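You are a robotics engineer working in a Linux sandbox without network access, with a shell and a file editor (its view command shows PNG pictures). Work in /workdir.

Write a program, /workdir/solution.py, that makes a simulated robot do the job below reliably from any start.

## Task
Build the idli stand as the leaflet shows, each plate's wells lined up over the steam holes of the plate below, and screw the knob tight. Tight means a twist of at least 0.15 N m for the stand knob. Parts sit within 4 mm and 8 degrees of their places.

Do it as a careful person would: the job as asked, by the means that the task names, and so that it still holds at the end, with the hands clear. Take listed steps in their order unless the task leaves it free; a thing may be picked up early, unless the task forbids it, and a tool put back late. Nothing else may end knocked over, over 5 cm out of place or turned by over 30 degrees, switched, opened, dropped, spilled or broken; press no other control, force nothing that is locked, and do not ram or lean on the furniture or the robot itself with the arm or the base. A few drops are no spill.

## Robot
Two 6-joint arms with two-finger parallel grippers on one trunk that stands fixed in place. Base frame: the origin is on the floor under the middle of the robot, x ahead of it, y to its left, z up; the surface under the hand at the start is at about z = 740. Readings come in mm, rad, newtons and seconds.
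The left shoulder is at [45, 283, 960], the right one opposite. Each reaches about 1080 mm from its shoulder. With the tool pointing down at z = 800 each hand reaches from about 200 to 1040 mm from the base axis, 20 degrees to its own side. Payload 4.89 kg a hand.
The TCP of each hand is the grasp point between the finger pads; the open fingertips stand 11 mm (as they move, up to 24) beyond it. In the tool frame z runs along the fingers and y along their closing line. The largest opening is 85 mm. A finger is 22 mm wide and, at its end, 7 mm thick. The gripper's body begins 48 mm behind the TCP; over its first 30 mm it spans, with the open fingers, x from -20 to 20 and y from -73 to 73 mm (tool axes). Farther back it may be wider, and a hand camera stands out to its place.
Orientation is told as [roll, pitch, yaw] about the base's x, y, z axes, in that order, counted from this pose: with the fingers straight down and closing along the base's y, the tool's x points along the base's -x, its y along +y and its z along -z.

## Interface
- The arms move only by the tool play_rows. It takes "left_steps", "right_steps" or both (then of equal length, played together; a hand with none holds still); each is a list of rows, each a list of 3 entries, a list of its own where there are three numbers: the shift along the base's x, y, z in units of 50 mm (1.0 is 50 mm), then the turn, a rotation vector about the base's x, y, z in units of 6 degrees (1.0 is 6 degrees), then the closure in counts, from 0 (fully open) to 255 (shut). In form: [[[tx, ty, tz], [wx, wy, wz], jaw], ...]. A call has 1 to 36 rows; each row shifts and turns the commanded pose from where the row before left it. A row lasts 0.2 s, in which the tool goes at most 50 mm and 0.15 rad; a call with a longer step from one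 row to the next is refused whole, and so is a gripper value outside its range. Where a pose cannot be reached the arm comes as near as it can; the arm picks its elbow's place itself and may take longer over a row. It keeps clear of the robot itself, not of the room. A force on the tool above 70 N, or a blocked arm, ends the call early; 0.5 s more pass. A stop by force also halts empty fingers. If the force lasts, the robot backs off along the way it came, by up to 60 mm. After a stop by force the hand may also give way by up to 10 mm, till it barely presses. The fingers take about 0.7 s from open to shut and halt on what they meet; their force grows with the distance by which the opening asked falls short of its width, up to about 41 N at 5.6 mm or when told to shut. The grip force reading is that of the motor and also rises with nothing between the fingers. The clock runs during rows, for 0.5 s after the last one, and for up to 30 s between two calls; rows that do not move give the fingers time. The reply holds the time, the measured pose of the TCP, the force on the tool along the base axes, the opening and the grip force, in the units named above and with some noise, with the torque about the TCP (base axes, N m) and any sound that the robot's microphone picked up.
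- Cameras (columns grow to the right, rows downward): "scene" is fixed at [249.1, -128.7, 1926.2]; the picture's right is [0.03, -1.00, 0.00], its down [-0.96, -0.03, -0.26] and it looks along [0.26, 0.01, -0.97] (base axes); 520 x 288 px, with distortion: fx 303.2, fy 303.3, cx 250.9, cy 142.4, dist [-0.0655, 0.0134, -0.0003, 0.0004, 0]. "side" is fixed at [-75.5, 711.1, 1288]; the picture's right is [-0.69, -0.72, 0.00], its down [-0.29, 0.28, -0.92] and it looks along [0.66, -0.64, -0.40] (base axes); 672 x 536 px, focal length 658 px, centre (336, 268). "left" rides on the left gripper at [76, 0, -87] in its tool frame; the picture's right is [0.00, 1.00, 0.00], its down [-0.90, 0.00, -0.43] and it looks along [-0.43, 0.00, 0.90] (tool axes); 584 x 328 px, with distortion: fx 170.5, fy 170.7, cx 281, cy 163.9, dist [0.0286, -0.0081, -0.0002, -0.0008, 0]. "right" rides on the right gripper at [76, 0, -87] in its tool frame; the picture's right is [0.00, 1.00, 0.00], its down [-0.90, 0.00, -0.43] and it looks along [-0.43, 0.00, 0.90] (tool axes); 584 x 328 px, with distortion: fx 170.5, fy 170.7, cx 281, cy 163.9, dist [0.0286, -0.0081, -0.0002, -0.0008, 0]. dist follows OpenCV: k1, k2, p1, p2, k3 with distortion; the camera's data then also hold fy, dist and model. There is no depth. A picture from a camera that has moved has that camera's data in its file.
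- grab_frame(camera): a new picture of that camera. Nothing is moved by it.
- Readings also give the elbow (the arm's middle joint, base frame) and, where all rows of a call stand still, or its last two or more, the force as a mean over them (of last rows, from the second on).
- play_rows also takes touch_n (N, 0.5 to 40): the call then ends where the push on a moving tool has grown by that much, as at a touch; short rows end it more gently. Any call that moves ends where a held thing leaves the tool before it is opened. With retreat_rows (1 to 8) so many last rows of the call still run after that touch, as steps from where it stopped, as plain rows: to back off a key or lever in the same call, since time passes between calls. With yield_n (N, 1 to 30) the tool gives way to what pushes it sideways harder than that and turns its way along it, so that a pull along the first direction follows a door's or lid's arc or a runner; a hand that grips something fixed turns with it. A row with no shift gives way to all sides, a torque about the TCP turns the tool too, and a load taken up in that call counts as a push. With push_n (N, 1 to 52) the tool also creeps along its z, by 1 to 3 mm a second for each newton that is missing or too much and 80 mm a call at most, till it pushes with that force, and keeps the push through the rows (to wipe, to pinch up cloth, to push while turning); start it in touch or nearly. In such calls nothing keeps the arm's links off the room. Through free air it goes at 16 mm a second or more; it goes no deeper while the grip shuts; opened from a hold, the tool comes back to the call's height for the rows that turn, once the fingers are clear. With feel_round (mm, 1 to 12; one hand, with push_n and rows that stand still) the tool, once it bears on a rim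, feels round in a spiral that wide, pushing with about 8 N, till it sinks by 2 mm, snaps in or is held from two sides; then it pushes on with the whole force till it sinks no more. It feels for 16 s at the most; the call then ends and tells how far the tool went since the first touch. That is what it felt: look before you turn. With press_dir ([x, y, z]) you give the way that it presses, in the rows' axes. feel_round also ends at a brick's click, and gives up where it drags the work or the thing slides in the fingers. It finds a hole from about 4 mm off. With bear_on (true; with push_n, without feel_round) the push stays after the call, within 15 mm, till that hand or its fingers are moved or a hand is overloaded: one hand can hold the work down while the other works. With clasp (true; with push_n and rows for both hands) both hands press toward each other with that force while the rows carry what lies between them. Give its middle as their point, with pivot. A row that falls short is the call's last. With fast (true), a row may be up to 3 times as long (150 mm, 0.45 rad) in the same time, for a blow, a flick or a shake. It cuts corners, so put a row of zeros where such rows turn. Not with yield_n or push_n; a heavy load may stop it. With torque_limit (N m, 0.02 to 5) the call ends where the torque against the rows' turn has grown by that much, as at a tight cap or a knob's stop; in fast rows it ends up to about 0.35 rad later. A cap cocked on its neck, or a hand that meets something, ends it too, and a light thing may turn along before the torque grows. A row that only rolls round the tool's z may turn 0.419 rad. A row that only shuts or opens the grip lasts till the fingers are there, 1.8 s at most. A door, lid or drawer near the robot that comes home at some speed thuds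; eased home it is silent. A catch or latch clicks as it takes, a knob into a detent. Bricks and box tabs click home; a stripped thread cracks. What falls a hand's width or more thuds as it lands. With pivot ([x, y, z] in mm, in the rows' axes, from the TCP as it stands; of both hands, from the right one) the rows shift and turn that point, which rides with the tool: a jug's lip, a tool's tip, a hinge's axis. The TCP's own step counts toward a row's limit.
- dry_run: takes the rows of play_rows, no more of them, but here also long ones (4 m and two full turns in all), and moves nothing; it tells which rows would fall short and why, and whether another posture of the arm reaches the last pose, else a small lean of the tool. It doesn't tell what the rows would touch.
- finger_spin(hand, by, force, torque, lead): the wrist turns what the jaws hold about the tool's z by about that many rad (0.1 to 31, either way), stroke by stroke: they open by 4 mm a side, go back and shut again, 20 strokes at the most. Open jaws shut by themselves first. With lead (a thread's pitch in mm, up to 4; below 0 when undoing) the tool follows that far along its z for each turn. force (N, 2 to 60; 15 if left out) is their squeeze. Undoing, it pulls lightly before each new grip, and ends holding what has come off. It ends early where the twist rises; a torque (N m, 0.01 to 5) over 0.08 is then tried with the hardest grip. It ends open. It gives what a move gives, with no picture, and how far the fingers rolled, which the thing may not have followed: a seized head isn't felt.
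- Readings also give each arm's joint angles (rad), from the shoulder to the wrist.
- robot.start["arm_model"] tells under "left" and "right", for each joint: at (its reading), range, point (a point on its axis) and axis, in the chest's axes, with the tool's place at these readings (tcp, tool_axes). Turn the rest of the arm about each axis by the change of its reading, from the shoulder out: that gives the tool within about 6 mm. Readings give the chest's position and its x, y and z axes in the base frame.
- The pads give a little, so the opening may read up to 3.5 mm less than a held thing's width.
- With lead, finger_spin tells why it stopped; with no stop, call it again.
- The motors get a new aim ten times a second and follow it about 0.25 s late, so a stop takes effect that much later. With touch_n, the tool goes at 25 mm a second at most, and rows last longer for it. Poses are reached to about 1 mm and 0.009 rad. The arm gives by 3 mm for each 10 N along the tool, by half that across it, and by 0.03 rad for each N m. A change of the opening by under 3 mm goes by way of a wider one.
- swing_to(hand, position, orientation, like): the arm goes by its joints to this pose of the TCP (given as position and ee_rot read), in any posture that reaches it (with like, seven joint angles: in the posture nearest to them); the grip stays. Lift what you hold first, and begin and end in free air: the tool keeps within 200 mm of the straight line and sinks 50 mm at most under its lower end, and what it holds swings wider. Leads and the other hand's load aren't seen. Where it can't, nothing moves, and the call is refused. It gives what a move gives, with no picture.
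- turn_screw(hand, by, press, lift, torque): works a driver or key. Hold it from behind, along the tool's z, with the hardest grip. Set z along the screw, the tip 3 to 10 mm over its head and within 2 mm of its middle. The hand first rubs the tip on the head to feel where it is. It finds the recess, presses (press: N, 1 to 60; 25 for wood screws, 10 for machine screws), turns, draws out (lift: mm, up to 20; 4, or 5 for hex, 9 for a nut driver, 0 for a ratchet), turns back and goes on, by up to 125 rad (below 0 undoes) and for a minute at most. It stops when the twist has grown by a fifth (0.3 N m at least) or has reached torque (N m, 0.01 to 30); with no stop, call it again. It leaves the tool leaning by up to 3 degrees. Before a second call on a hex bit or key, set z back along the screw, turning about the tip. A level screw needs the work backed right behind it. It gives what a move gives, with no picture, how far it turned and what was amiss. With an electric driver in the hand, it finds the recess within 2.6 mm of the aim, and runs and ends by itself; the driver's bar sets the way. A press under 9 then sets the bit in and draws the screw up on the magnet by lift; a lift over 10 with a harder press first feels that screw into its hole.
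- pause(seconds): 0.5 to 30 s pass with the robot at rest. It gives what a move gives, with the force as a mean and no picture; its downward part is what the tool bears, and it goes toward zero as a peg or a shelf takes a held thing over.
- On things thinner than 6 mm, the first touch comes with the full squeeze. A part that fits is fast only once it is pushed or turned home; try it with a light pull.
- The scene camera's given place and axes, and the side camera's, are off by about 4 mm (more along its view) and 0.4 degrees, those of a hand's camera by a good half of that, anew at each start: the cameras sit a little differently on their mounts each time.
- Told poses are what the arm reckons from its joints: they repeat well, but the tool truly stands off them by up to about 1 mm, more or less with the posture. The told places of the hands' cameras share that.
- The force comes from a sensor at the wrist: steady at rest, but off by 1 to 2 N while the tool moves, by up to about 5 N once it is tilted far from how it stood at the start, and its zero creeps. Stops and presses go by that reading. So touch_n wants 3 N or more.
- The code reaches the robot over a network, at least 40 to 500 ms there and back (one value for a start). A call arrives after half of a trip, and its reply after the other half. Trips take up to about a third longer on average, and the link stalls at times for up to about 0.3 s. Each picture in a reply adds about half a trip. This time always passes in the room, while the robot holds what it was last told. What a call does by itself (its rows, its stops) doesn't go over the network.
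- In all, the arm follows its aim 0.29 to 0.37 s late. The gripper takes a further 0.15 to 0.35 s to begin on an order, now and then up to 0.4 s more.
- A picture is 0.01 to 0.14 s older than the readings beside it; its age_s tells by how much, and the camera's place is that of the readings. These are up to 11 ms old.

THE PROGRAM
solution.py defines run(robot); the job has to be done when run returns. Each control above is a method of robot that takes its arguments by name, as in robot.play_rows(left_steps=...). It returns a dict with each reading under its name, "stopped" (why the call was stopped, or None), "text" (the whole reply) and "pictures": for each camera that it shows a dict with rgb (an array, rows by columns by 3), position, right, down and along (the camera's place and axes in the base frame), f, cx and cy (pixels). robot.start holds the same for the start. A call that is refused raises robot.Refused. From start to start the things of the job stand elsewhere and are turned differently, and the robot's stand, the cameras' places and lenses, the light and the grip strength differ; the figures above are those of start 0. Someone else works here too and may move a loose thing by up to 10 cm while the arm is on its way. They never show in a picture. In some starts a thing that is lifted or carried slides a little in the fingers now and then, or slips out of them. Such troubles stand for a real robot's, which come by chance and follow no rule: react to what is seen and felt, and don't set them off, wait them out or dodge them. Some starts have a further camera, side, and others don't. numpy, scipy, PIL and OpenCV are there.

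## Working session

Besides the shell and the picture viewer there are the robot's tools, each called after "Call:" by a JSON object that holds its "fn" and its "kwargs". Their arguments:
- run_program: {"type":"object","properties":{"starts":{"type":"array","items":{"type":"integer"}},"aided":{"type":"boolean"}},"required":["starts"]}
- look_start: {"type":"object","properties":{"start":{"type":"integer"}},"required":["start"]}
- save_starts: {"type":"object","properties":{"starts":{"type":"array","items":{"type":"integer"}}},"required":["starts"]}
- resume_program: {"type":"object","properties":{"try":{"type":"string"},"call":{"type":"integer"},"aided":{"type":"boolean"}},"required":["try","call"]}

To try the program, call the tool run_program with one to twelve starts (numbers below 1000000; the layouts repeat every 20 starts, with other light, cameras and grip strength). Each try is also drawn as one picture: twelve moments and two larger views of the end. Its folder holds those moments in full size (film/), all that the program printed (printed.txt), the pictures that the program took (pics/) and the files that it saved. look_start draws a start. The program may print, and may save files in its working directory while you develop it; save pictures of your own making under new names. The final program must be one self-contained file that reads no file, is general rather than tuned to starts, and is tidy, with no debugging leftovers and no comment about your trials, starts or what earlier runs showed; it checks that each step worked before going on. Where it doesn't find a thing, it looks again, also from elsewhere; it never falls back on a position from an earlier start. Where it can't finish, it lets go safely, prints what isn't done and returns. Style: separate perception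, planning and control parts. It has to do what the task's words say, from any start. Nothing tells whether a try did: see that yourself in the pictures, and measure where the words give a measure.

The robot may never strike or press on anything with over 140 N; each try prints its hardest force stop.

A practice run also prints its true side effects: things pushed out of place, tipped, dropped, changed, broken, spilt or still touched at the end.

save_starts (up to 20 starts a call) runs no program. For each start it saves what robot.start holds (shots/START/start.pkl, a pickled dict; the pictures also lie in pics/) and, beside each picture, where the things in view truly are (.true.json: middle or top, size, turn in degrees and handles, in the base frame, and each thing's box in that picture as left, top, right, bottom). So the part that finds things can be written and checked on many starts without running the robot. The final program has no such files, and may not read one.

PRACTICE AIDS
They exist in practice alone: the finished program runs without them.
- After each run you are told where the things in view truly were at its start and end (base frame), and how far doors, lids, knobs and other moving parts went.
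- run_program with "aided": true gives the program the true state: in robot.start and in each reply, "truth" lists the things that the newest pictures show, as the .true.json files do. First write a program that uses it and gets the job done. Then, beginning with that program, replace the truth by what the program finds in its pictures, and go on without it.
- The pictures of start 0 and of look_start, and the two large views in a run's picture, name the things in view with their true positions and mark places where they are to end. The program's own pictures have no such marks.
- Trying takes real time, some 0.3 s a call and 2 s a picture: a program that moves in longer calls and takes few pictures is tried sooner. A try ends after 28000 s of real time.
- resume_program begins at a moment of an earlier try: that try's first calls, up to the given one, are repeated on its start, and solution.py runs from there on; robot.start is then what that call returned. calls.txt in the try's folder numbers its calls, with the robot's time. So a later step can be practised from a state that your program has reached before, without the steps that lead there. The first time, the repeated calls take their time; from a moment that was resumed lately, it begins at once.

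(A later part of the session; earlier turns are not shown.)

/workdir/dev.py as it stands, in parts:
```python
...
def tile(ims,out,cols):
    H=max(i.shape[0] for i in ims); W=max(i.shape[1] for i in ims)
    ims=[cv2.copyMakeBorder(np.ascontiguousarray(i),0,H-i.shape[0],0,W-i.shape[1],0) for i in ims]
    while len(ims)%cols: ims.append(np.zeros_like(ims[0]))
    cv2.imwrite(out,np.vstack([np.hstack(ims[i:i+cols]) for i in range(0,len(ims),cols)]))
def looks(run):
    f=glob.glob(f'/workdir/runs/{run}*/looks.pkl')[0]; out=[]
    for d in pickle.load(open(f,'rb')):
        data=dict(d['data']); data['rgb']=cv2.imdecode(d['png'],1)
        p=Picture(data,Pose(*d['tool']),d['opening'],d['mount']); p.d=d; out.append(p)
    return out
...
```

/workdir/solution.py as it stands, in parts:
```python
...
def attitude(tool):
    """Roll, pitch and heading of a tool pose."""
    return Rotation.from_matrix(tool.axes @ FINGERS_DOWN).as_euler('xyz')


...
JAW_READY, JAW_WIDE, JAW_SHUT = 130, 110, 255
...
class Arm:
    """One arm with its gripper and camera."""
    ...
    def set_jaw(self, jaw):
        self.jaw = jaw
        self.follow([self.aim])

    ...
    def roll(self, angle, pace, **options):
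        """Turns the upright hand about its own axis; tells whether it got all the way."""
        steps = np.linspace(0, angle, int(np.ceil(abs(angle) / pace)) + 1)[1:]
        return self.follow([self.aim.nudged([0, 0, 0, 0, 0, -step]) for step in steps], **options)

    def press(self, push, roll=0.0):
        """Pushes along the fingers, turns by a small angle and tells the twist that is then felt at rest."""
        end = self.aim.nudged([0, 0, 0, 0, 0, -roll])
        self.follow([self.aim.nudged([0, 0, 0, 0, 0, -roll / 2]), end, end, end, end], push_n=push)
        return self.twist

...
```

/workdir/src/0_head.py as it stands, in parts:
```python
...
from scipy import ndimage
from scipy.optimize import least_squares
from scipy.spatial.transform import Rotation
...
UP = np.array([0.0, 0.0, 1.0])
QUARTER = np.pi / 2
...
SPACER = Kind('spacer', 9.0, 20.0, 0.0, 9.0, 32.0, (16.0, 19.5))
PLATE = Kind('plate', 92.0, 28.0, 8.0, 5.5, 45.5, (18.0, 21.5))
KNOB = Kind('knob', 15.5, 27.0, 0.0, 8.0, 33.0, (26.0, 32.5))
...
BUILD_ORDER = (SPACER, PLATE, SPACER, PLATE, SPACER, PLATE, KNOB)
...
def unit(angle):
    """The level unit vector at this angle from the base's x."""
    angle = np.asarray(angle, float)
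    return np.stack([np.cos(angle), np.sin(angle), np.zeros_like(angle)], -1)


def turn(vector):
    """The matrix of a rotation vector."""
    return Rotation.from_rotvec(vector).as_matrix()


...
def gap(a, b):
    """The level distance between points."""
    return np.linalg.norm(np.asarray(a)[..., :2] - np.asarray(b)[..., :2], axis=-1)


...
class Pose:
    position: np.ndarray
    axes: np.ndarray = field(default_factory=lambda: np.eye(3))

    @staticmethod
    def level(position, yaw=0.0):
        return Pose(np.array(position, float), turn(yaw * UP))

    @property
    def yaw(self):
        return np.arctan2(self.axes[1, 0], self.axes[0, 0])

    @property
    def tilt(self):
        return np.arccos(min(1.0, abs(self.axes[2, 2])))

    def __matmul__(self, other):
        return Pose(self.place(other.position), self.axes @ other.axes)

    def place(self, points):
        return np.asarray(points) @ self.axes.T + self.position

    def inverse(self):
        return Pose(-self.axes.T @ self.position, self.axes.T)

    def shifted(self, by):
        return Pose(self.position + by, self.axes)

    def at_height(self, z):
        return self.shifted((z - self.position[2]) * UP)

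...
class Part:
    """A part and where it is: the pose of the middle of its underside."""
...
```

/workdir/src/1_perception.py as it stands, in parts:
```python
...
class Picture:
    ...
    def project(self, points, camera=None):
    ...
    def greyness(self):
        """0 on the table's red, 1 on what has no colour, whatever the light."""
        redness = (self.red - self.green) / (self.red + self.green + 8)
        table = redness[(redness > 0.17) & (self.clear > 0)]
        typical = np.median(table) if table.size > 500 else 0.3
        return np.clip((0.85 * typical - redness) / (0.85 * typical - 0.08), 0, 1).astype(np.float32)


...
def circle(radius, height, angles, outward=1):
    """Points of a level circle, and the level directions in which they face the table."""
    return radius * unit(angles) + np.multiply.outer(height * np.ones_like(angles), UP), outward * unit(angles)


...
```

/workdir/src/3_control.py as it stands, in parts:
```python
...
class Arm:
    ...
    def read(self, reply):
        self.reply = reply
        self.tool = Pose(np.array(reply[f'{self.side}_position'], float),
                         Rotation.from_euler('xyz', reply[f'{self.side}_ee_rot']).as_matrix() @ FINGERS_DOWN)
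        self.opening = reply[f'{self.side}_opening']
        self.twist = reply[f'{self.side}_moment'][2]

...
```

```bash
cd /workdir && cat > lg2.py <<'E'
import sys,re,glob,numpy as np
rows=[]
for f in sorted(sum([glob.glob(f'/workdir/runs/{r}*/log.txt') for r in sys.argv[1:]],[])):
    last=None; cur=None; out=''
    for l in open(f):
        m=re.search(r'= foot\[\s*(\S+)\s+(\S+)',l)
        if m:
            p=np.array([float(m[1]),float(m[2])])
            if cur:
                d=p-last; h=cur[2]; fw=d@[np.cos(h),np.sin(h)]; la=d@[-np.sin(h),np.cos(h)]
                out+=f' {cur[0]}{cur[1]}{cur[3]}({fw:.1f},{la:.1f})'; rows.append((cur[1],fw,la)); cur=None
            last=p
        m=re.search(r' thread (\w) (\d) (\S+)',l)
        if m: cur=[m[1],int(m[2]),float(m[3]),'']
        if cur and "'touch_n': 3}" in l and 'stopped' in l: cur[3]+='*'
        if cur and 'feel' in l: cur[3]+='F'
        if 'mount' in l: out+=' M'+re.search(r'table (\S+)',l)[1]+('!' if '[0. 0. 0.]' in l else '')
    print(f.split('/')[-2][-7:],out)
r=np.array(rows)
for name,ls in (('spacer',(0,2,4)),('plate',(1,3,5)),('knob',(6,))):
    q=r[np.isin(r[:,0],ls)]; print(name,len(q),q[:,1:].mean(0).round(2),q[:,1:].std(0).round(2))
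E
python3 lg2.py 013_; sed -n 1,45p runs/013_start21/log.txt | cut -c1-420 | grep -v pic
```

```text
start21  M753.1! M739.7 r0(-0.2,-0.1)
  0    0.0  survey r
 13   16.7    = (array([ 282., -616.]), array([1122.,  672.])) (array([ 910., -260.,  740.]), np.float64(0.0)) foot[613.5 300.4 740. ]y0.0 plate[ 676.7 -201.6  740. ]y0.0 plate[869.5 112.2 740. ]y0.0 plate[957.4 423.9 740. ]y0.0 spacer[ 651.3 -444.   740. ]y0.0 spacer[ 602.  -340.4  740. ]y0.0 spacer[ 779.7 -377.9  740. ]y0.0 knob[ 836.3 -146.7  740. ]y0.0
 13   16.7  calibrate l left
 16   27.2   . l 14 {'touch_n': 3.5} [794.4, 261.7, 777.1] F [-0.2, 0.1, 0.0] Mz -0.02 o 0.0 q6 -0.002 stopped in row 3 (left hand): the force on the tool changed by as much as was asked; the commanded pose now lies on the row's line 
 34   62.2    = table 753.1 mount [0. 0. 0.] [0. 0. 0.]
 34   62.2  calibrate l right
 38   76.0   . r 14 {'touch_n': 3.5} [827.5, -276.6, 763.7] F [-1.3, 0.3, 0.6] Mz 0.0 o 0.0 q6 0.0 stopped in row 14 (right hand): the force on the tool changed by as much as was asked; the commanded pose now lies on the row's li 
 50   95.9    = table 739.7 mount [-1.4  0.1 -1.4] [-0.3  3.5  0.3]
 50   95.9  fit_next r
 51   95.9   locate r spacer[ 602.  -340.4  739.7]y0.0 -0.10
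 53  102.0     = spacer[ 602.9 -339.9  739.7]y-0.0  TRUE [601.0, -341.0, 750.0] y-134.0 t0
 56  107.2    . r 6 {'touch_n': 4} [594.2, -339.7, 771.1] F [-1.4, 0.8, -0.8] Mz -0.03 o 41.7 q6 -0.005  
 57  108.7    . r 1  [594.3, -339.7, 770.9] F [-1.2, 1.0, -1.0] Mz -0.04 o 17.9 q6 -0.005  
 58  108.7     = hold [ 8.3  0.  31.3] at [ 602.9 -340.6  739.7] y-0.0 t0.0  TRUE [601.0, -340.0, 750.0] y-134.0 t0 
 60  115.8   check_before_threading r
 61  115.8    find_stand r ..
 61  115.8      = foot[610.4 304.6 739.7]y27.8  TRUE [610.0, 304.0, 811.0] y-152.0 t0
 61  115.8     = hold [ 8.3  0.  31.3] at [612.7 300.2 907.2] y49.7 t0.1  TRUE [612.0, 299.0, 918.0] y-85.0 t0 
 61  115.8   thread r 0 0.77
 64  121.8    . r 9 {'touch_n': 3} [604.0, 298.4, 899.4] F [-1.5, 1.5, 0.3] Mz -0.16 o 17.9 q6 0.003  
 65  127.9    . r 25 {'touch_n': 4} [604.4, 298.7, 778.9] F [-0.2, 1.4, 1.1] Mz -0.09 o 17.9 q6 0.003 stopped in row 25 (right hand): the force on the tool changed by as much as was asked; the commanded pose now lies on the row's li Traceback (most recent call last):
  File "/workdir/lg2.py", line 17, in <module>
    if 'mount' in l: out+=' M'+re.search(r'table (\S+)',l)[1]+('!' if '[0. 0. 0.]' in l else '')
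                               ~~~~~~~~~~~~~~~~~~~~~~~~~~~^^^
TypeError: 'NoneType' object is not subscriptable
```

```bash
cd /workdir && sed -i "s/if 'mount' in l:/if '= table' in l:/" lg2.py && python3 lg2.py 013_; for s in 23 27 28 29 30 32 33; do echo $s $(sed -n '/tighten/,$p' runs/013_start$s/log.txt | grep "push_n': 25" | sed 's/.*Mz \(\S*\).*/\1/' | tr '\n' ' '); done; sed -n '/tighten/,$p' runs/013_start30/log.txt | grep " \. " | tail -62 | head -30| cut -c1-190
```

```text
start21  M753.1! M739.7 r0(-0.2,-0.1)
start23  M739.7 M739.6 l0(0.3,-0.1) r1*(0.8,0.6) r2*(-0.1,0.2) l3(0.3,0.1) r4*(-0.1,-0.5) l5*(0.1,-0.3) r6*(0.7,-0.2)
start24  M740.1 M739.8 r0*(0.1,-1.1) r1(0.4,-0.5)
start25  M740.0 M739.9 l0(0.1,-0.2) l1(0.0,-0.5) l2(0.1,0.0) l3*(-0.2,-0.3) r4*F(-0.5,-0.2) r5(0.4,0.8) l6*(-0.6,-0.2)
start26  M740.1 M739.5 r0*(0.5,0.0) r1(0.9,-0.3) r2*(0.7,-0.2) r3(0.5,-0.1) r4(-0.1,-0.1) l5*(-0.1,-0.1)
start27  M740.2 M740.1 l0(-0.0,-0.1) r1(-0.4,0.7) r2(0.1,-0.0) r3(1.0,-0.3) r4*(0.2,-0.1) l5*(0.3,0.1) r6*(0.9,-0.9)
start28  M739.6 M740.0 r0(0.4,0.5) l1(-0.4,-0.1) r2(-0.1,0.4) r3(0.3,-0.3) l4(0.1,0.0) l5(0.1,-0.1) r6*(-0.2,0.3)
start29  M739.9 M740.3 l0(0.7,0.8) l1*(0.9,0.2) l2(-0.1,0.7) r3*(1.3,0.1) r4*F(0.8,2.0) l5(0.2,-0.3) l6*F(1.7,1.2)
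start30  M740.4 M739.9 l0(-0.1,0.2) l1*(0.9,1.5) r2*F(1.9,0.8) r3*(1.1,-0.1) r4*F(-0.1,-0.0) l5*(0.1,0.9) l6*F(0.7,0.4)
start31  M740.1 M740.0 r0(-0.7,0.5) r1*(1.1,0.0) r2*F(0.4,0.4) l3*(0.3,-0.5) r4(0.0,0.2) l5*(0.1,0.0)
start32  M739.9 M739.6 r0*(-0.7,-0.5) r1(0.1,-0.2) l2(-0.0,-0.1) l3(-0.3,-0.6) r4*(-0.3,-0.4) l5(0.4,0.6) l6*(-0.3,0.2)
start33  M739.8 M740.1 r0(-0.1,0.1) l1(-0.2,0.7) r2*(0.4,0.4) r3*(0.5,-0.4) r4*F(2.2,-3.4) r4*F(-2.9,0.1) r4*(0.4,0.5) l5*(-0.1,0.7) r6*(0.8,0.4)
spacer 34 [0.09 0.02] [0.78 0.78]
plate 31 [0.34 0.07] [0.46 0.5 ]
knob 8 [0.47 0.16] [0.72 0.57]
23 0.11 0.11 0.11 0.1 0.06 0.07 0.04 -0.02 -0.01 -0.01 -0.11 -0.14 -0.07 0.22 0.2 0.24 0.28 0.26 0.31 0.3 0.31 -0.03 0.16 0.23 0.27 0.36
27 0.15 0.19 0.21 0.22 0.22 0.21 0.22 0.17 0.16 0.25 0.28 0.26 0.29 0.28 0.3 0.32 0.33 0.33 0.35 0.38 0.4
28 -0.04 0.08 0.11 0.15 0.17 0.27 0.3 0.31 0.32
29 0.02 0.02 0.02 -0.02 -0.04 -0.04 -0.06 -0.12 -0.06 0.11 0.13 0.21 0.14 0.15 0.18 0.17 0.15 0.24 0.29 0.21 0.24
30 0.07 0.18 0.13 0.17 0.19 0.17 0.19 0.23 0.21 0.25 0.26 0.24 0.21 0.2 0.15 0.1 0.08 0.04 -0.02 -0.08 0.18 -0.19 0.21
32 0.06 0.05 0.04 -0.05 -0.09 -0.13 -0.17 -0.2 0.12 0.34 0.36 0.37 0.33 0.28 0.28 0.3 0.28 0.27 0.27 0.3 0.33
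33 -0.09 0.07 0.1 0.11 0.14 0.01 0.13 0.16 0.16 0.22 0.22 0.26 0.28
192  315.9   . l 7 {'touch_n': 4} [584.4, 46.8, 902.0] F [-0.3, 0.8, -0.1] Mz 0.01 o 43.6 q6 0.002  
194  319.5   . l 1  [584.3, 46.6, 902.1] F [-0.4, 0.2, 0.5] Mz 0.01 o 29.2 q6 2.749  
195  324.9   . l 23 {'push_n': 8, 'torque_limit': 0.18} [584.5, 47.0, 900.9] F [-1.8, 0.3, 6.4] Mz 0.03 o 28.8 q6 -2.749  
196  326.7   . l 1  [584.4, 47.0, 900.9] F [-0.5, 0.7, -0.4] Mz 0.0 o 43.6 q6 -2.749  
199  333.7   . l 1  [584.4, 46.8, 898.3] F [-1.2, -0.4, 0.4] Mz 0.0 o 28.8 q6 2.751  
200  339.1   . l 23 {'push_n': 8, 'torque_limit': 0.18} [584.6, 47.0, 897.5] F [-1.9, 0.9, 9.3] Mz 0.04 o 28.8 q6 -2.749  
201  340.9   . l 1  [584.6, 47.0, 897.5] F [-0.1, 0.8, 0.1] Mz 0.01 o 43.6 q6 -2.749  
204  347.9   . l 1  [584.5, 46.8, 898.4] F [-0.7, 0.1, -0.1] Mz 0.01 o 28.4 q6 2.745  
205  353.1   . l 22 {'push_n': 8, 'torque_limit': 0.18} [584.8, 46.9, 897.4] F [-3.2, 1.0, 6.7] Mz 0.03 o 28.4 q6 -2.749  
206  354.9   . l 1  [584.7, 47.0, 897.4] F [-0.6, 0.7, -0.2] Mz 0.02 o 43.6 q6 -2.751  
209  361.1   . l 1  [584.5, 46.8, 898.3] F [-0.4, 0.0, 0.2] Mz 0.01 o 28.8 q6 2.754  
210  366.5   . l 23 {'push_n': 8, 'torque_limit': 0.18} [584.6, 46.9, 897.4] F [-1.5, 1.3, 6.9] Mz 0.03 o 28.4 q6 -2.745  
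211  368.3   . l 1  [584.6, 47.0, 897.4] F [0.1, 0.8, 0.2] Mz 0.0 o 43.6 q6 -2.749  
214  375.4   . l 1  [584.7, 46.9, 898.7] F [0.1, 0.7, 0.4] Mz 0.01 o 28.4 q6 2.749  
215  380.6   . l 22 {'push_n': 8, 'torque_limit': 0.18} [584.4, 47.0, 897.8] F [-2.0, 1.1, 8.9] Mz 0.03 o 28.4 q6 -2.751  
216  382.4   . l 1  [584.4, 47.0, 897.8] F [-0.4, 0.5, 0.4] Mz 0.01 o 43.6 q6 -2.754  
219  389.4   . l 1  [584.3, 46.9, 898.2] F [-0.4, 0.4, 1.0] Mz 0.0 o 28.8 q6 2.752  
220  397.6   . l 36 {'push_n': 20, 'torque_limit': 0.18} [584.2, 47.0, 897.7] F [-4.5, 2.4, 19.9] Mz 0.03 o 28.8 q6 -0.117  
221  405.0   . l 33 {'push_n': 20, 'torque_limit': 0.18} [584.3, 46.9, 897.3] F [-4.8, 4.0, 19.9] Mz 0.04 o 28.8 q6 -2.747  
222  406.8   . l 1  [584.3, 47.0, 897.3] F [-0.3, 0.5, 0.2] Mz 0.01 o 43.6 q6 -2.747  
225  413.2   . l 1  [584.7, 46.6, 892.4] F [-0.3, 1.1, 0.3] Mz 0.02 o 28.4 q6 2.754  
226  421.2   . l 36 {'push_n': 20, 'torque_limit': 0.18} [584.3, 47.0, 891.9] F [-5.3, 2.5, 19.3] Mz 0.04 o 28.4 q6 -0.12  
227  429.0   . l 33 {'push_n': 20, 'torque_limit': 0.18} [584.8, 46.8, 891.9] F [-0.7, 0.6, 1.2] Mz -0.16 o 28.4 q6 -2.412 stopped in row 30 (left hand): the torque grew by the amount asked;
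228  430.4   . l 1  [584.8, 46.8, 891.9] F [-0.2, 0.7, 0.5] Mz 0.02 o 43.6 q6 -2.402  
231  437.2   . l 1  [584.9, 47.1, 901.2] F [-1.1, -0.2, 0.6] Mz 0.01 o 30.8 q6 2.751  
232  439.0   . l 5 {'push_n': 25} [584.8, 47.1, 901.0] F [-5.7, 3.4, 23.8] Mz 0.07 o 30.8 q6 2.752  
233  440.8   . l 5 {'push_n': 25} [584.9, 47.0, 900.7] F [-5.8, 2.9, 24.3] Mz 0.18 o 30.8 q6 2.717  
234  442.5   . l 5 {'push_n': 25} [585.0, 47.0, 900.4] F [-6.2, 3.1, 26.5] Mz 0.13 o 30.8 q6 2.672  
235  444.3   . l 5 {'push_n': 25} [585.0, 46.9, 900.3] F [-5.6, 3.9, 26.5] Mz 0.17 o 30.8 q6 2.637  
236  446.1   . l 5 {'push_n': 25} [585.0, 46.9, 900.2] F [-5.3, 2.7, 24.6] Mz 0.19 o 30.8 q6 2.594  
```

```bash
cd /workdir && sed -n '224,231p' runs/013_start30/calls.txt | cut -c1-200; cp solution.py sol_013.py; cat src/*.py > solution.py; cat >> solution.py <<'E'

def run(robot):
    arm = Arm(robot, 'left'); arm.jaw = JAW_SHUT
    def tr():
        t = robot.grab_frame(camera='scene').get('truth') or []
        t += robot.grab_frame(camera='left').get('truth') or []
        g = lambda n: next((x['yaw'] for x in t if n in x['name']), None)
        return g('knob'), g('foot'), g('plate')
    def rep(tag):
        print(tag, 'hand %.1f' % np.degrees(attitude(arm.tool)[2]), 'Mz', arm.twist, 'o', arm.opening, 'z', arm.height, tr(), str(arm.reply['stopped'])[:60])
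    rep('start')
    arm.roll(-1.5, 0.08, push_n=20); rep('pre')
    for i in range(22):
        arm.press(20, roll=-0.05); rep('fwd')
        if arm.twist > 0.45: break
    arm.set_jaw(125); rep('open')
    arm.set_jaw(255); rep('shut')
    for i in range(12):
        arm.press(20, roll=0.04); rep('back')
E
```

```text
224 411.6 s play_rows
225 413.2 s play_rows
226 421.2 s play_rows
227 429.0 s play_rows
228 430.4 s play_rows
229 431.6 s play_rows
230 435.0 s play_rows
231 437.2 s play_rows
```

Call:
{"fn": "resume_program", "kwargs": {"try": "013_start30", "call": 226, "aided": true}}

```text
start 30: the program ran to its end; ended at 507 s after 113 calls; force stops 0; side effects: idli knob is still touched; picture: runs/014_start30/film.png
truly, at the start (base frame, mm): idli stand foot middle [578.0, 42.0, 811.0], turned -99.0 degrees; spacer middle [676.0, -399.0, 750.0], turned 125.0 degrees; four-well plate middle [565.0, 255.0, 754.0], turned -80.0 degrees; spacer middle [541.0, -405.0, 750.0], turned -70.0 degrees; four-well plate middle [567.0, -192.0, 754.0], turned -77.0 degrees; spacer middle [409.0, -63.0, 750.0], turned 0.0 degrees; four-well plate middle [724.0, 507.0, 754.0], turned -142.0 degrees; stand knob middle [746.0, 64.0, 753.0], turned -158.0 degrees; leaflet middle [850.0, -220.0, 873.0], turned -89.0 degrees
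truly, at the end (base frame, mm): idli stand foot middle [585.0, 47.0, 811.0], turned -98.0 degrees; spacer middle [586.0, 47.0, 838.0], turned 165.0 degrees; four-well plate middle [586.0, 47.0, 774.0], turned -99.0 degrees; spacer middle [586.0, 47.0, 798.0], turned 3.0 degrees; four-well plate middle [586.0, 47.0, 814.0], turned -56.0 degrees; four-well plate middle [586.0, 47.0, 854.0], turned 168.0 degrees; stand knob middle [585.0, 47.0, 881.0], turned -85.0 degrees; leaflet middle [850.0, -220.0, 873.0], turned -89.0 degrees
e hand -116.2 Mz 0.06 o 28.4 z 891.9 (-50.0, -98.0, -98.0) None
fwd hand -119.1 Mz 0.04 o 28.4 z 891.9 (-52.0, -98.0, -98.0) None
fwd hand -121.8 Mz 0.04 o 28.4 z 891.8 (-55.0, -98.0, -99.0) None
fwd hand -124.9 Mz 0.04 o 28.4 z 891.8 (-58.0, -98.0, -99.0) None
fwd hand -127.7 Mz 0.05 o 28.4 z 891.8 (-61.0, -98.0, -99.0) None
fwd hand -130.5 Mz 0.04 o 28.4 z 891.8 (-64.0, -98.0, -99.0) None
fwd hand -133.2 Mz 0.04 o 28.4 z 891.8 (-66.0, -98.0, -99.0) None
fwd hand -136.2 Mz 0.05 o 28.4 z 891.8 (-69.0, -98.0, -99.0) None
fwd hand -139.0 Mz 0.07 o 28.4 z 891.8 (-72.0, -98.0, -99.0) None
fwd hand -141.8 Mz 0.07 o 28.4 z 891.7 (-75.0, -98.0, -99.0) None
fwd hand -144.7 Mz 0.06 o 28.4 z 891.7 (-78.0, -98.0, -100.0) None
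fwd hand -147.7 Mz 0.07 o 28.4 z 891.6 (-81.0, -98.0, -100.0) None
fwd hand -150.6 Mz 0.08 o 28.4 z 891.6 (-84.0, -98.0, -100.0) None
fwd hand -153.3 Mz 0.09 o 28.4 z 891.6 (-86.0, -98.0, -100.0) None
fwd hand -156.1 Mz 0.09 o 28.4 z 891.6 (-89.0, -98.0, -100.0) None
fwd hand -159.1 Mz 0.1 o 28.4 z 891.6 (-92.0, -98.0, -100.0) None
fwd hand -162.0 Mz 0.12 o 28.4 z 891.6 (-95.0, -98.0, -100.0) None
fwd hand -164.5 Mz 0.12 o 28.4 z 891.6 (-98.0, -98.0, -100.0) None
fwd hand -167.3 Mz 0.12 o 28.4 z 891.6 (-100.0, -98.0, -100.0) None
fwd hand -170.6 Mz 0.15 o 28.4 z 891.6 (-104.0, -98.0, -100.0) None
fwd hand -173.1 Mz 0.23 o 28.4 z 891.6 (-106.0, -98.0, -100.0) None
fwd hand -176.3 Mz 0.17 o 28.4 z 891.5 (-109.0, -98.0, -100.0) None
fwd hand -179.0 Mz 0.09 o 28.4 z 891.4 (-112.0, -98.0, -100.0) None
open hand -179.2 Mz 0.01 o 43.6 z 891.4 (-112.0, -98.0, -100.0) None
shut hand -179.2 Mz -0.01 o 28.4 z 891.5 (-112.0, -98.0, -100.0) None
back hand -177.3 Mz -0.04 o 28.4 z 891.5 (-110.0, -98.0, -100.0) None
back hand -175.0 Mz -0.2 o 28.4 z 891.4 (-108.0, -98.0, -100.0) None
back hand -172.8 Mz -0.17 o 28.4 z 891.4 (-105.0, -98.0, -100.0) None
back hand -170.3 Mz -0.15 o 28.4 z 891.4 (-103.0, -98.0, -100.0) None
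back hand -168.2 Mz -0.04 o 28.4 z 891.3 (-101.0, -98.0, -100.0) None
back hand -165.6 Mz -0.11 o 28.4 z 891.3 (-98.0, -98.0, -100.0) None
back hand -163.5 Mz -0.05 o 28.4 z 891.3 (-96.0, -98.0, -100.0) None
back hand -161.2 Mz -0.08 o 28.4 z 891.3 (-94.0, -98.0, -100.0) None
back hand -158.9 Mz -0.09 o 28.4 z 891.3 (-92.0, -98.0, -100.0) None
back hand -156.5 Mz -0.1 o 28.4 z 891.3 (-89.0, -98.0, -99.0) None
back hand -154.2 Mz -0.06 o 28.4 z 891.3 (-87.0, -98.0, -99.0) None
back hand -151.9 Mz -0.04 o 28.4 z 891.3 (-85.0, -98.0, -99.0) None
```

```bash
cd /workdir; cat src/*.py > solution.py; cat >> solution.py <<'E'

def run(robot):
    arm = Arm(robot, 'left'); arm.jaw = JAW_SHUT
    def tr():
        t = robot.grab_frame(camera='left').get('truth') or []
        g = lambda n: next((int(x['yaw']) for x in t if n in x['name']), None)
        return g('knob'), g('foot'), g('plate')
    def rep(tag):
        print(tag, '%.0f' % np.degrees(attitude(arm.tool)[2]), arm.twist, arm.opening, *tr(), str(arm.reply['stopped'] or '')[:40])
    arm.set_jaw(125)
    arm.roll(1.5708, 0.41); arm.set_jaw(255)
    arm.roll(-2.4, 0.08, push_n=20); rep('pre')
    for i in range(24):
        arm.press(20, roll=-0.07); rep('f')
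        if arm.twist > 0.7: break
    arm.set_jaw(125); rep('open')
    arm.set_jaw(255); rep('shut')
    for i in range(8):
        arm.press(20, roll=0.04); rep('b')
E
```

```text
(no output)
```

Call:
{"fn": "resume_program", "kwargs": {"try": "013_start30", "call": 226, "aided": true}}

```text
start 30: the program ran to its end; ended at 502 s after 73 calls; force stops 0; side effects: idli tier is still touched; idli knob is still touched; picture: runs/015_start30/film.png
truly, at the start (base frame, mm): idli stand foot middle [578.0, 42.0, 811.0], turned -99.0 degrees; spacer middle [676.0, -399.0, 750.0], turned 125.0 degrees; four-well plate middle [565.0, 255.0, 754.0], turned -80.0 degrees; spacer middle [541.0, -405.0, 750.0], turned -70.0 degrees; four-well plate middle [567.0, -192.0, 754.0], turned -77.0 degrees; spacer middle [409.0, -63.0, 750.0], turned 0.0 degrees; four-well plate middle [724.0, 507.0, 754.0], turned -142.0 degrees; stand knob middle [746.0, 64.0, 753.0], turned -158.0 degrees; leaflet middle [850.0, -220.0, 873.0], turned -89.0 degrees
truly, at the end (base frame, mm): idli stand foot middle [588.0, 45.0, 811.0], turned -108.0 degrees; four-well plate middle [588.0, 45.0, 774.0], turned -109.0 degrees; four-well plate middle [588.0, 45.0, 814.0], turned -65.0 degrees; four-well plate middle [588.0, 45.0, 854.0], turned 160.0 degrees; stand knob middle [588.0, 45.0, 881.0], turned -178.0 degrees; leaflet middle [850.0, -220.0, 873.0], turned -89.0 degrees
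pre -77 0.25 28.4 -100 -98 -98 
f -82 0.11 28.4 -105 -98 -98 
f -85 0.19 28.4 -108 -98 -98 
f -89 0.18 28.0 -112 -98 -99 
f -94 0.31 28.0 -116 -98 -99 
f -98 0.22 28.0 -120 -98 -99 
f -102 0.29 28.0 -123 -99 -99 
f -105 0.35 28.0 -127 -99 -99 
f -109 0.38 28.4 -131 -99 -99 
f -113 0.47 28.4 -134 -99 -100 
f -117 0.45 28.4 -138 -99 -100 
f -121 0.44 28.4 -142 -100 -101 
f -125 0.45 28.4 -146 -101 -101 
f -129 0.52 28.4 -149 -103 -103 
f -133 0.44 28.4 -153 -105 -106 
f -137 0.53 28.4 -157 -107 -107 
f -141 0.46 28.4 -161 -109 -110 
f -146 0.18 28.4 -165 -110 -110 
f -150 0.25 28.4 -169 -110 -110 
f -154 0.41 28.4 -173 -110 -111 
f -158 0.36 28.4 -177 -110 -111 
f -162 0.42 28.4 179 -110 -111 
f -166 0.41 28.4 175 -111 -112 
f -170 0.4 28.4 171 -111 -113 
f -174 0.34 28.4 167 -112 -113 
open -174 0.02 43.2 167 -112 -113 
shut -174 0.03 28.4 167 -112 -113 
b -173 -0.35 28.4 167 -112 -113 
b -171 -0.4 28.4 169 -111 -112 
b -168 -0.37 28.4 171 -111 -112 
b -166 -0.44 28.4 173 -110 -111 
b -163 -0.24 28.4 175 -109 -110 
b -162 -0.4 28.4 177 -109 -110 
b -159 -0.41 28.4 180 -109 -109 
b -157 -0.43 28.4 -178 -108 -109
```

```bash
cd /workdir && cat > t10.py <<'E'
from dev import *
ims=[]
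def add(p,c):
    q=p.project(np.array(c,float)); g=p.greyness(); r=22
    a=cv2.getRectSubPix(p.data['rgb'][:,:,::-1].copy(),(2*r,2*r),tuple(q)); b=cv2.getRectSubPix((g*255).astype(np.uint8),(2*r,2*r),tuple(q))
    im=np.vstack([a,cv2.cvtColor(b,cv2.COLOR_GRAY2BGR)]); ims.append(cv2.resize(im,None,fx=4,fy=4,interpolation=cv2.INTER_CUBIC))
L=looks('013_start24')
for i in (35,36,47,48,-2,-1,26,27):
    t=min([t for t in L[i].d['truth'] if t['name']=='spacer'],key=lambda t:gap(t['centre'],L[i].tool.position)); add(L[i],t['centre']); print(i,t['centre'],t['yaw'],t['tilt'])
for r,idx in (('013_start26',(-2,-1)),('013_start31',(77,78,68,69)),('013_start30',(-6,-5))):
    L=looks(r)
    for i in idx:
        t=[t for t in L[i].d['truth'] if 'knob' in t['name']][0]; add(L[i],t['centre'])
tile(ims,'pics/a.png',8)
E
python3 t10.py
```

```text
35 [856.0, -417.0, 749.0] -47.0 90
36 [856.0, -417.0, 749.0] -47.0 90
47 [801.0, -346.0, 749.0] -33.0 90
48 [801.0, -345.0, 749.0] -31.0 90
-2 [805.0, -353.0, 749.0] -5.0 90
-1 [805.0, -353.0, 749.0] -5.0 90
26 [842.0, -441.0, 750.0] -80.0 0
27 [842.0, -441.0, 750.0] -80.0 0
```

View /workdir/pics/a.png

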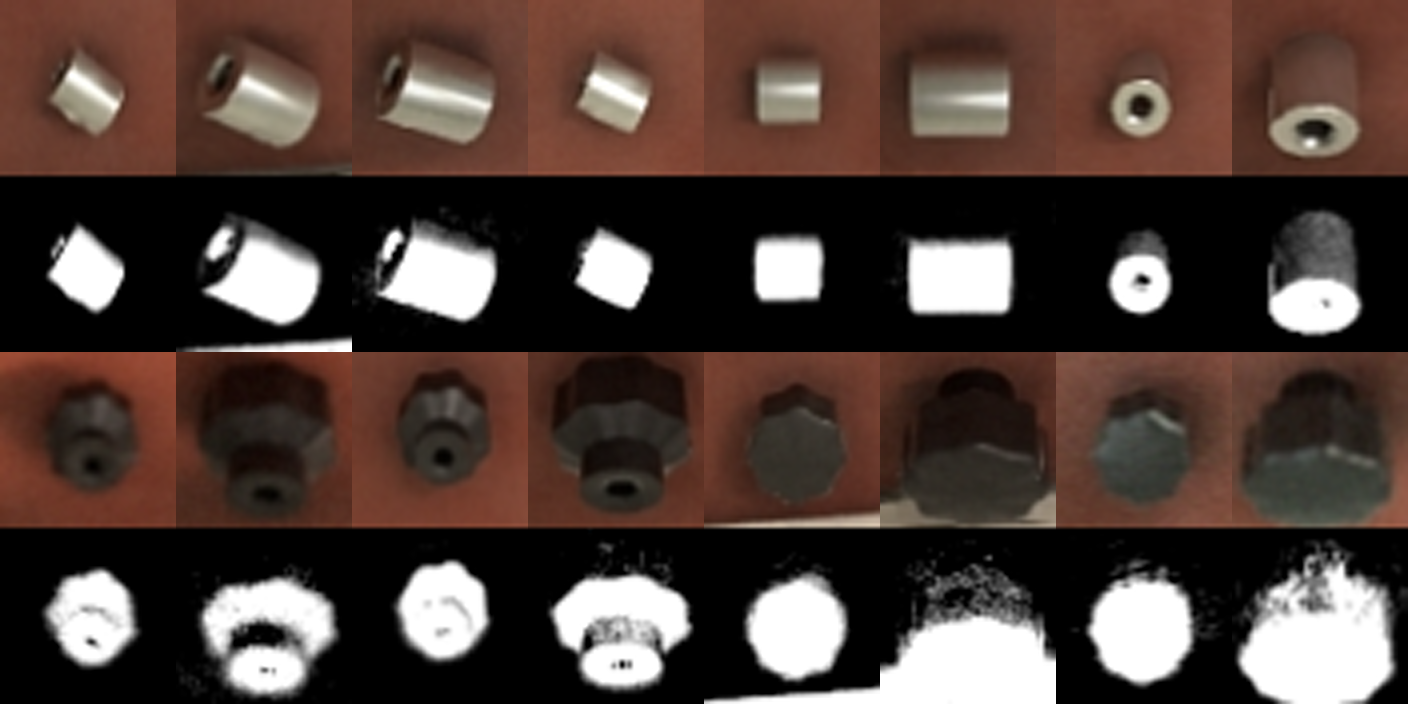

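```bash
cd /workdir && python3 - <<'E'
def sub(f,a,b):
    s=open(f).read(); assert s.count(a)==1,(f,a,s.count(a)); open(f,'w').write(s.replace(a,b))
H,P,L,C,J=['src/'+n for n in ('0_head.py','1_perception.py','2_planning.py','3_control.py','4_job.py')]
sub(H,"from scipy.optimize import least_squares","from scipy.optimize import least_squares, minimize")
sub(H,"np.arccos(min(1.0, abs(self.axes[2, 2])))","np.arccos(np.clip(self.axes[2, 2], -1, 1))")
sub(H,'''    @property
    def position(self):
        return self.pose.position
''','''    @staticmethod
    def resting(kind, spot, tilt=0.0, heading=0.0):
        """A part over a spot of the table, with its top tipped toward a heading by whole quarter turns."""
        axes = turn(heading * UP) @ turn([0, tilt, 0])
        rise = kind.height / 2 if abs(axes[2, 2]) > 0.5 else kind.radius - (kind is KNOB)
        return Part(kind, Pose(spot + rise * UP - kind.height / 2 * axes[:, 2], axes))

    @property
    def position(self):
        return self.pose.position

    @property
    def middle(self):
        return self.pose.place(self.kind.height / 2 * UP)

    @property
    def upright(self):
        return self.pose.tilt < 0.05
''')
s=open(P).read(); s+='''

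# ---- Telling how a small part lies -------------------------------------------------------------------

def ring(radius, height):
    return circle(radius, height, np.radians(np.arange(0, 360, 10)))[0]


KNOB_PIECES = (np.vstack([ring(8.7, 0), ring(8.7, 10)]), np.vstack([ring(8.7, 10), ring(14.7, 13), ring(14.7, 26.5)]))


def shown_pieces(part, eye):
    """The corners of the convex pieces of a small part that stand out against the table."""
    if part.kind is KNOB:
        return [part.pose.place(piece) for piece in KNOB_PIECES]
    ends = part.pose.place([ring(SPACER.radius, 0), ring(SPACER.radius, SPACER.height)])
    if abs(part.pose.axes[2, 2]) > 0.5:
        return [ends[np.argmax(ends[:, 0, 2])]]
    normals = ring(1, 0) @ part.pose.axes.T      # bright steel is grey only where it doesn't mirror the table
    ray = (part.middle - eye) / np.linalg.norm(part.middle - eye)
    facing = normals @ ray
    return [ends[:, (facing < 0.05) & (ray[2] - 2 * facing * normals[:, 2] > -0.3)].reshape(-1, 3)]


class Silhouette:
    """The piece of a picture round a small part, as a map of what is part and what is table."""
    FINER = 3

    def __init__(self, picture, kind, spot):
        self.picture = picture
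        corners = picture.project(spot + np.vstack([ring(kind.radius + 17, 0), ring(kind.radius + 17, kind.height)]))
        self.origin = np.clip(corners.min(0), 0, np.array(picture.red.shape[::-1]) - 4).astype(int)
        far = np.maximum(corners.max(0).astype(int), self.origin + 4)
        window = np.s_[self.origin[1]:far[1], self.origin[0]:far[0]]
        self.seen = picture.clear[window]
        if kind is KNOB:
            redness = cv2.GaussianBlur(picture.red - picture.green, (0, 0), 0.7)[window]
            table = max(np.percentile(redness, 75), 10)
            self.cover = np.clip((0.45 * table - redness) / (0.25 * table), 0, 1)
            self.cover *= picture.green[window] < 2 * np.percentile(picture.green[window], 40)
        else:
            self.cover = picture.greyness()[window]

    def agreement(self, part):
        """What the part in this pose and the map have in common, and what they cover in all."""
        height, width = self.cover.shape
        mask = np.zeros((height * self.FINER, width * self.FINER), np.uint8)
        for piece in shown_pieces(part, self.picture.camera.position):
            pixels = (self.picture.project(piece) - self.origin + 0.5) * self.FINER - 0.5
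            cv2.fillConvexPoly(mask, cv2.convexHull(np.rint(pixels * 16).astype(np.int32)), 255, cv2.LINE_8, 4)
        drawn = cv2.resize(mask, (width, height), interpolation=cv2.INTER_AREA).astype(np.float32) / 255
        near = self.seen * (cv2.blur(drawn, (9, 9)) > 0)
        return 2 * np.sum(near * drawn * self.cover), np.sum(near * (drawn ** 2 + self.cover ** 2))


def fit_small_part(pictures, kind, spot):
    """The resting poses of a spacer or knob near a spot that fit the pictures: (fit from 0 to 1, part), best first."""
    views = [Silhouette(picture, kind, spot) for picture in pictures]

    def placed(x, tilt):
        return Part.resting(kind, spot + (x[0], x[1], 0), tilt, x[2] / 10)

    def misfit(x, tilt):
        shared, covered = np.sum([view.agreement(placed(x, tilt)) for view in views], axis=0)
        return 1 - shared / (covered + 10)

    results = []
    for tilt in (0, QUARTER, np.pi) if kind is KNOB else (0, QUARTER):
        headings = np.arange(0, 2 * np.pi if kind is KNOB else np.pi, np.pi / 4) if tilt == QUARTER else [0]
        starts = [min(((x, y, 10 * heading) for x in (-6, 0, 6) for y in (-6, 0, 6)), key=lambda x: misfit(x, tilt))
                  for heading in headings]
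        best = min((minimize(misfit, start, (tilt,), 'Nelder-Mead', options=dict(
            initial_simplex=start + 2.5 * np.eye(4, 3), xatol=0.1, fatol=0.001)) for start in starts),
            key=lambda fit: fit.fun)
        results.append((1 - best.fun, placed(best.x * (1, 1, tilt == QUARTER), tilt)))
    return sorted(results, key=lambda result: -result[0])
'''
open(P,'w').write(s)
E
cat > t11.py <<'E'
from dev import *
def test(L,idx,kind):
    ps=[L[i] for i in idx]; p=ps[-1]
    t=min([t for t in p.d['truth'] if kind.name in t['name']],key=lambda t:gap(t['centre'],p.tool.position))
    t0=time.time(); r=fit_small_part(ps,kind,np.r_[t['centre'][:2],p.d['table']]+(2,-3,0))
    b=r[0][1]; ax=b.pose.axes[:,2]; h=attitude(p.tool)[2]; e=b.middle-t['centre']
    return t['tilt'],int(round(np.degrees(b.pose.tilt))),[round(s,3) for s,_ in r],np.array([e@unit(h),e@unit(h+QUARTER)]),round(np.degrees(np.arctan2(ax[1],ax[0]))),t['yaw'],round(time.time()-t0,1)
if __name__=='__main__':
  for run,kind,idxs in (('013_start24',SPACER,[(35,),(36,),(35,36),(47,),(-2,),(-2,-1)]),('013_start26',KNOB,[(-2,),(-1,),(-2,-1)]),('013_start31',KNOB,[(77,),(77,78)])):
    L=looks(run)
    for idx in idxs: print(run,idx,*test(L,idx,kind))
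  for s in (23,25,27,28,29,30,32,33):
    L=looks(f'013_start{s}'); seen=set()
    for i,p in enumerate(L[:-1]):
        k=BUILD_ORDER[min(6,p.d['level'])]
        if p.d['tag']=='fit_next/locate' and L[i+1].d['tag']=='fit_next/pick' and k is not PLATE and k not in seen:
            seen.add(k); a,b=test(L,(i,),k),test(L,(i,i+1),k); print(s,k.name,*a[:4],'|',*b[1:4],b[-1])
E
python3 t11.py
```

```text
013_start24 (35,) 90 90 [np.float64(0.903), np.float64(0.842)] [ 0.82 -0.95] 45 -47.0 0.1
013_start24 (36,) 90 90 [np.float64(0.884), np.float64(0.805)] [ 1.97 -0.47] 41 -47.0 0.1
013_start24 (35, 36) 90 90 [np.float64(0.893), np.float64(0.801)] [ 1.46 -0.81] 39 -47.0 0.2
013_start24 (47,) 90 90 [np.float64(0.902), np.float64(0.789)] [ 1.4  -0.28] 73 -33.0 0.1
013_start24 (-2,) 90 90 [np.float64(0.914), np.float64(0.837)] [ 0.73 -1.27] 85 -5.0 0.1
013_start24 (-2, -1) 90 90 [np.float64(0.929), np.float64(0.77)] [ 2.12 -1.64] 85 -5.0 0.1
013_start26 (-2,) 180 180 [np.float64(0.921), np.float64(0.905), np.float64(0.89)] [4.08 0.54] 0 -170.0 0.1
013_start26 (-1,) 180 180 [np.float64(0.963), np.float64(0.936), np.float64(0.897)] [5.9  0.18] 0 -170.0 0.1
013_start26 (-2, -1) 180 180 [np.float64(0.95), np.float64(0.924), np.float64(0.898)] [4.98 0.29] 0 -170.0 0.2
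013_start31 (77,) 180 180 [np.float64(0.938), np.float64(0.906), np.float64(0.904)] [0.59 0.85] 0 4.0 0.1
013_start31 (77, 78) 180 180 [np.float64(0.959), np.float64(0.924), np.float64(0.916)] [1.41 0.96] 0 4.0 0.2
23 spacer 0 0 [np.float64(0.928), np.float64(0.877)] [ 0.45 -0.1 ] | 0 [np.float64(0.95), np.float64(0.824)] [0.19 0.27] 0.1
23 knob 0 180 [np.float64(0.96), np.float64(0.944), np.float64(0.925)] [6.09 0.52] | 0 [np.float64(0.96), np.float64(0.945), np.float64(0.923)] [0.58 0.13] 0.2
25 spacer 0 0 [np.float64(0.894), np.float64(0.868)] [-1.22 -1.04] | 0 [np.float64(0.899), np.float64(0.835)] [-0.81 -0.93] 0.1
25 knob 0 180 [np.float64(0.962), np.float64(0.954), np.float64(0.929)] [ 5.97 -0.18] | 0 [np.float64(0.967), np.float64(0.943), np.float64(0.927)] [ 0.13 -0.23] 0.2
27 spacer 0 0 [np.float64(0.939), np.float64(0.865)] [-0.08 -0.85] | 0 [np.float64(0.951), np.float64(0.835)] [ 0.1 -0.6] 0.1
27 knob 0 180 [np.float64(0.956), np.float64(0.93), np.float64(0.923)] [ 8.06 -0.95] | 0 [np.float64(0.961), np.float64(0.949), np.float64(0.933)] [ 2.66 -0.91] 0.2
28 spacer 0 0 [np.float64(0.912), np.float64(0.881)] [-1.21 -1.19] | 0 [np.float64(0.932), np.float64(0.834)] [-0.58 -1.11] 0.1
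28 knob 0 180 [np.float64(0.946), np.float64(0.921), np.float64(0.916)] [5.99 0.95] | 0 [np.float64(0.927), np.float64(0.914), np.float64(0.9)] [1.23 0.87] 0.2
29 spacer 0 0 [np.float64(0.94), np.float64(0.875)] [-1.03  0.63] | 0 [np.float64(0.959), np.float64(0.83)] [-0.88  0.29] 0.1
29 knob 0 180 [np.float64(0.961), np.float64(0.94), np.float64(0.923)] [6.14 1.38] | 0 [np.float64(0.955), np.float64(0.94), np.float64(0.939)] [0.87 0.99] 0.2
30 spacer 0 90 [np.float64(0.86), np.float64(0.848)] [2.3  2.39] | 0 [np.float64(0.901), np.float64(0.82)] [-0.04  0.94] 0.1
30 knob 0 0 [np.float64(0.968), np.float64(0.965), np.float64(0.931)] [-0.12 -0.51] | 0 [np.float64(0.975), np.float64(0.953), np.float64(0.937)] [ 0.6  -0.41] 0.2
32 spacer 0 0 [np.float64(0.929), np.float64(0.871)] [ 0.79 -0.88] | 0 [np.float64(0.945), np.float64(0.813)] [ 1.51 -0.96] 0.1
32 knob 0 180 [np.float64(0.965), np.float64(0.945), np.float64(0.926)] [ 7.23 -0.36] | 0 [np.float64(0.96), np.float64(0.947), np.float64(0.94)] [ 1.1  -0.49] 0.2
33 spacer 0 0 [np.float64(0.918), np.float64(0.883)] [0.03 1.86] | 0 [np.float64(0.942), np.float64(0.832)] [0.25 1.62] 0.1
33 knob 0 180 [np.float64(0.965), np.float64(0.946), np.float64(0.926)] [6.46 1.1 ] | 0 [np.float64(0.968), np.float64(0.951), np.float64(0.933)] [1.29 1.27] 0.2
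```

```bash
cd /workdir && grep -h "array(\[" runs/013_*/log.txt | grep hold | sed 's/.*TRUE//; s/np.float64//g; s/array//g' | cut -c1-120 | awk '{print}' | head -40; sed -n '/fit_next r/,/thread r 2/p' runs/013_start27/log.txt | sed -n '1,32p' | cut -c1-170 | grep -v pic; grep -n -B4 "cannot be made" runs/013_start29/log.txt | head -6| cut -c1-150
```

```text
 [522.0, -111.0, 909.0] y-7.0 t0 (([-0.3,  0.7, -0. ]), ([0.2, 0.5, 0. ]), (1.0), (0.36))
 [545.0, 61.0, 909.0] y-52.0 t0 (([-0.2,  0.4,  1. ]), ([2.3, 1.1, 0. ]), (1.0), (0.15))
 [475.0, 96.0, 909.0] y174.0 t0 (([-0. , -0.4,  0.7]), ([0.7, 2. , 0. ]), (0.9), (0.22))
 [738.0, -189.0, 909.0] y-104.0 t0 (([-0.3, -0.1,  0.3]), ([-0.4, -0.1,  0. ]), (1.0), (0.22))
 [900.0, 254.0, 909.0] y96.0 t0 (([-0. , -0.1, -0.2]), ([0.2, 0.2, 0. ]), (0.96), (0.24))
 [861.0, 39.0, 908.0] y-128.0 t0 (([ 0.1, -0.3,  0.3]), ([-1.5, -0.8,  0. ]), (1.0), (0.22))
 [949.0, 45.0, 909.0] y99.0 t1 (([-0.8, -1.1,  0.1]), ([ 0.7, -1.1,  0. ]), (0.98), (0.18))
 [717.0, -281.0, 909.0] y-178.0 t0 (([-0. , -0.5, -0.1]), ([0.4, 0.5, 0. ]), (0.96), (0.26))
 [766.0, -67.0, 908.0] y-130.0 t1 (([-0.6,  1.7,  0.2]), ([0.4, 2.2, 0. ]), (0.98), (0.18))
 [805.0, -97.0, 908.0] y-178.0 t0 (([ 0.5, -0.2, -0. ]), ([0.8, 1.7, 0. ]), (0.8), (0.25))
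 [588.0, -36.0, 909.0] y-158.0 t0 (([-1. ,  0.6,  0.2]), ([0.7, 0.7, 0. ]), (1.0), (0.21))
 [569.0, -253.0, 909.0] y165.0 t0 (([-0.3, -0.2,  0. ]), ([-1.2, -2.2,  0. ]), (1.0), (0.18))
 [648.0, -59.0, 908.0] y121.0 t0 (([0.4, 0.1, 0. ]), ([1.6, 1. , 0. ]), (0.88), (0.24))
 [698.0, 38.0, 909.0] y98.0 t0 (([-0. ,  0.2,  0.2]), ([1.2, 0.4, 0. ]), (0.98), (0.27))
 [707.0, -153.0, 909.0] y-38.0 t0 (([1. , 1.6, 0.8]), ([-0. , -1.7,  0. ]), (0.77), (0.22))
 [707.0, 33.0, 909.0] y-174.0 t1 (([-0.9,  0.3,  0.5]), ([1.9, 2.6, 0. ]), (0.85), (0.26))
 [478.0, 70.0, 908.0] y119.0 t0 (([ 0. , -0.2,  0.1]), ([0.4, 0.8, 0. ]), (1.0), (0.17))
 [495.0, -141.0, 909.0] y-16.0 t0 (([ 0.6, -0.2,  0.8]), ([ 0. , -1.7,  0. ]), (0.81), (0.26))
 [546.0, 40.0, 906.0] y-155.0 t0 (([-0.6,  0.1, -2.5]), ([2.1, 2.7, 0. ]), (0.92), (0.21))
 [593.0, 152.0, 908.0] y-99.0 t0 (([-0.1,  0.1,  0.3]), ([-0.7,  0.6,  0. ]), (0.98), (0.25))
 [641.0, -44.0, 908.0] y-54.0 t0 (([ 1.3, -0.2,  0. ]), ([ 0.5, -1.9,  0. ]), (1.0), (0.19))
 [635.0, 144.0, 909.0] y171.0 t0 (([0.5, 0.9, 0.4]), ([0.3, 2.8, 0. ]), (0.99), (0.22))
 [438.0, 27.0, 909.0] y102.0 t1 (([-0.8, -0.7,  0.1]), ([0. , 0.3, 0. ]), (0.91), (0.23))
 [461.0, -169.0, 909.0] y51.0 t0 (([-0.4, -0.5, -0.5]), ([-0.8, -1.6,  0. ]), (1.0), (0.15))
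 [532.0, 36.0, 909.0] y6.0 t0 (([-0.3, -0.3,  0.2]), ([-0.2,  3.6,  0. ]), (0.95), (0.21))
 [594.0, -88.0, 909.0] y-165.0 t0 (([ 0.1, -0.3,  0.2]), ([-0. ,  0.2,  0. ]), (1.0), (0.33))
 [573.0, 119.0, 908.0] y155.0 t1 (([-0.2, -0.2, -1.2]), ([0.7, 1.3, 0. ]), (1.0), (0.24))
 [568.0, 118.0, 909.0] y99.0 t1 (([-0.3, -0.3, -0. ]), ([0.1, 1.6, 0. ]), (0.81), (0.29))
 [605.0, 51.0, 909.0] y-89.0 t0 (([ 0. , -0. ,  0.2]), ([0.5, 1. , 0. ]), (0.91), (0.28))
 [610.0, -157.0, 908.0] y-44.0 t0 (([ 1.4, -0.5,  0. ]), ([-0.8, -1.5,  0. ]), (1.0), (0.22))
 [664.0, 8.0, 909.0] y2.0 t0 (([-0.6,  0.5,  0.1]), ([0.3, 2.4, 0. ]), (0.81), (0.28))
 44   74.2  fit_next r
 46   78.9   locate l spacer[ 387.9 -212.   740.1]y0.0 -0.90
 48   84.0     = spacer[ 388.5 -209.6  740.1]y0.0  TRUE [389.0, -209.0, 750.0] y-72.0 t0
 51   88.4    . l 6 {'touch_n': 4} [381.9, -203.0, 772.1] F [-0.4, 0.8, 0.4] Mz -0.07 o 42.0 q6 0.0  
 52   90.7    . l 1  [381.8, -203.0, 772.1] F [0.0, 0.6, 1.1] Mz -0.09 o 17.8 q6 0.0  
 53   90.7     = hold [ 7.9  0.  32.4] at [ 387.5 -210.4  740.1] y0.0 t0.0  TRUE [388.0, -210.0, 750.0] y-72.0 t0 
 55   95.0   check_before_threading l
 56   95.0    find_stand l ..
 56   95.0      = foot[ 575.8 -146.2  740.1]y22.1  TRUE [576.0, -145.0, 811.0] y-158.0 t0
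 56   95.0     = hold [ 7.9  0.  32.4] at [ 574.6 -150.4  908.1] y14.2 t0.3  TRUE [575.0, -150.0, 918.0] y-58.0 t0 
 56   95.0   thread l 0 -0.66
 59  100.4    . l 9 {'touch_n': 3} [568.5, -140.5, 900.6] F [-0.1, 0.2, 0.5] Mz -0.08 o 17.8 q6 0.0  
 60  106.3    . l 25 {'touch_n': 4} [569.3, -140.7, 780.1] F [-0.2, 0.6, 1.5] Mz -0.1 o 17.8 q6 0.0 stopped in row 25 (left hand): the force on the tool changed by as muc
 60  106.3   let_go l
 61  107.9    . l 1  [568.5, -139.8, 780.4] F [0.0, 0.6, 0.3] Mz -0.1 o 42.0 q6 0.0  
 62  110.1   check_fitted l 0 -0.66
 63  110.1    find_stand l ..
 63  110.1      = foot[ 575.7 -146.3  740.1]y22.0  TRUE [576.0, -145.0, 811.0] y-158.0 t0
 63  110.1     = -0.1531368193140146  TRUE [576.0, -145.0, 758.0] y-58.0 t0
 63  110.1  fit_next l
 67  119.2   find_stand r ..
 67  119.2     = foot[ 577.6 -145.2  740.1]y22.0  TRUE [576.0, -145.0, 811.0] y-158.0 t0
 67  119.2   locate r plate[631.4  91.  740.1]y-15.5 0.82
 69  121.8     = plate[633.5  92.2 740.1]y-15.5  TRUE [632.0, 92.0, 754.0] y-106.0 t0
59- 73  116.4    pic 23
60- 73  116.4     = hold [18.3  0.1 43.2] at [566.7 256.6 739.7] y33.4 t0.3  TRUE [566.0, 257.0, 754.0] y123.0 t0 
61- 75  120.7   check_before_threading l
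62- 76  120.7    pic 24
63: 76  120.7    !! the plate in the hand cannot be made out
64: 76  120.7   !! the plate in the hand cannot be made out
```

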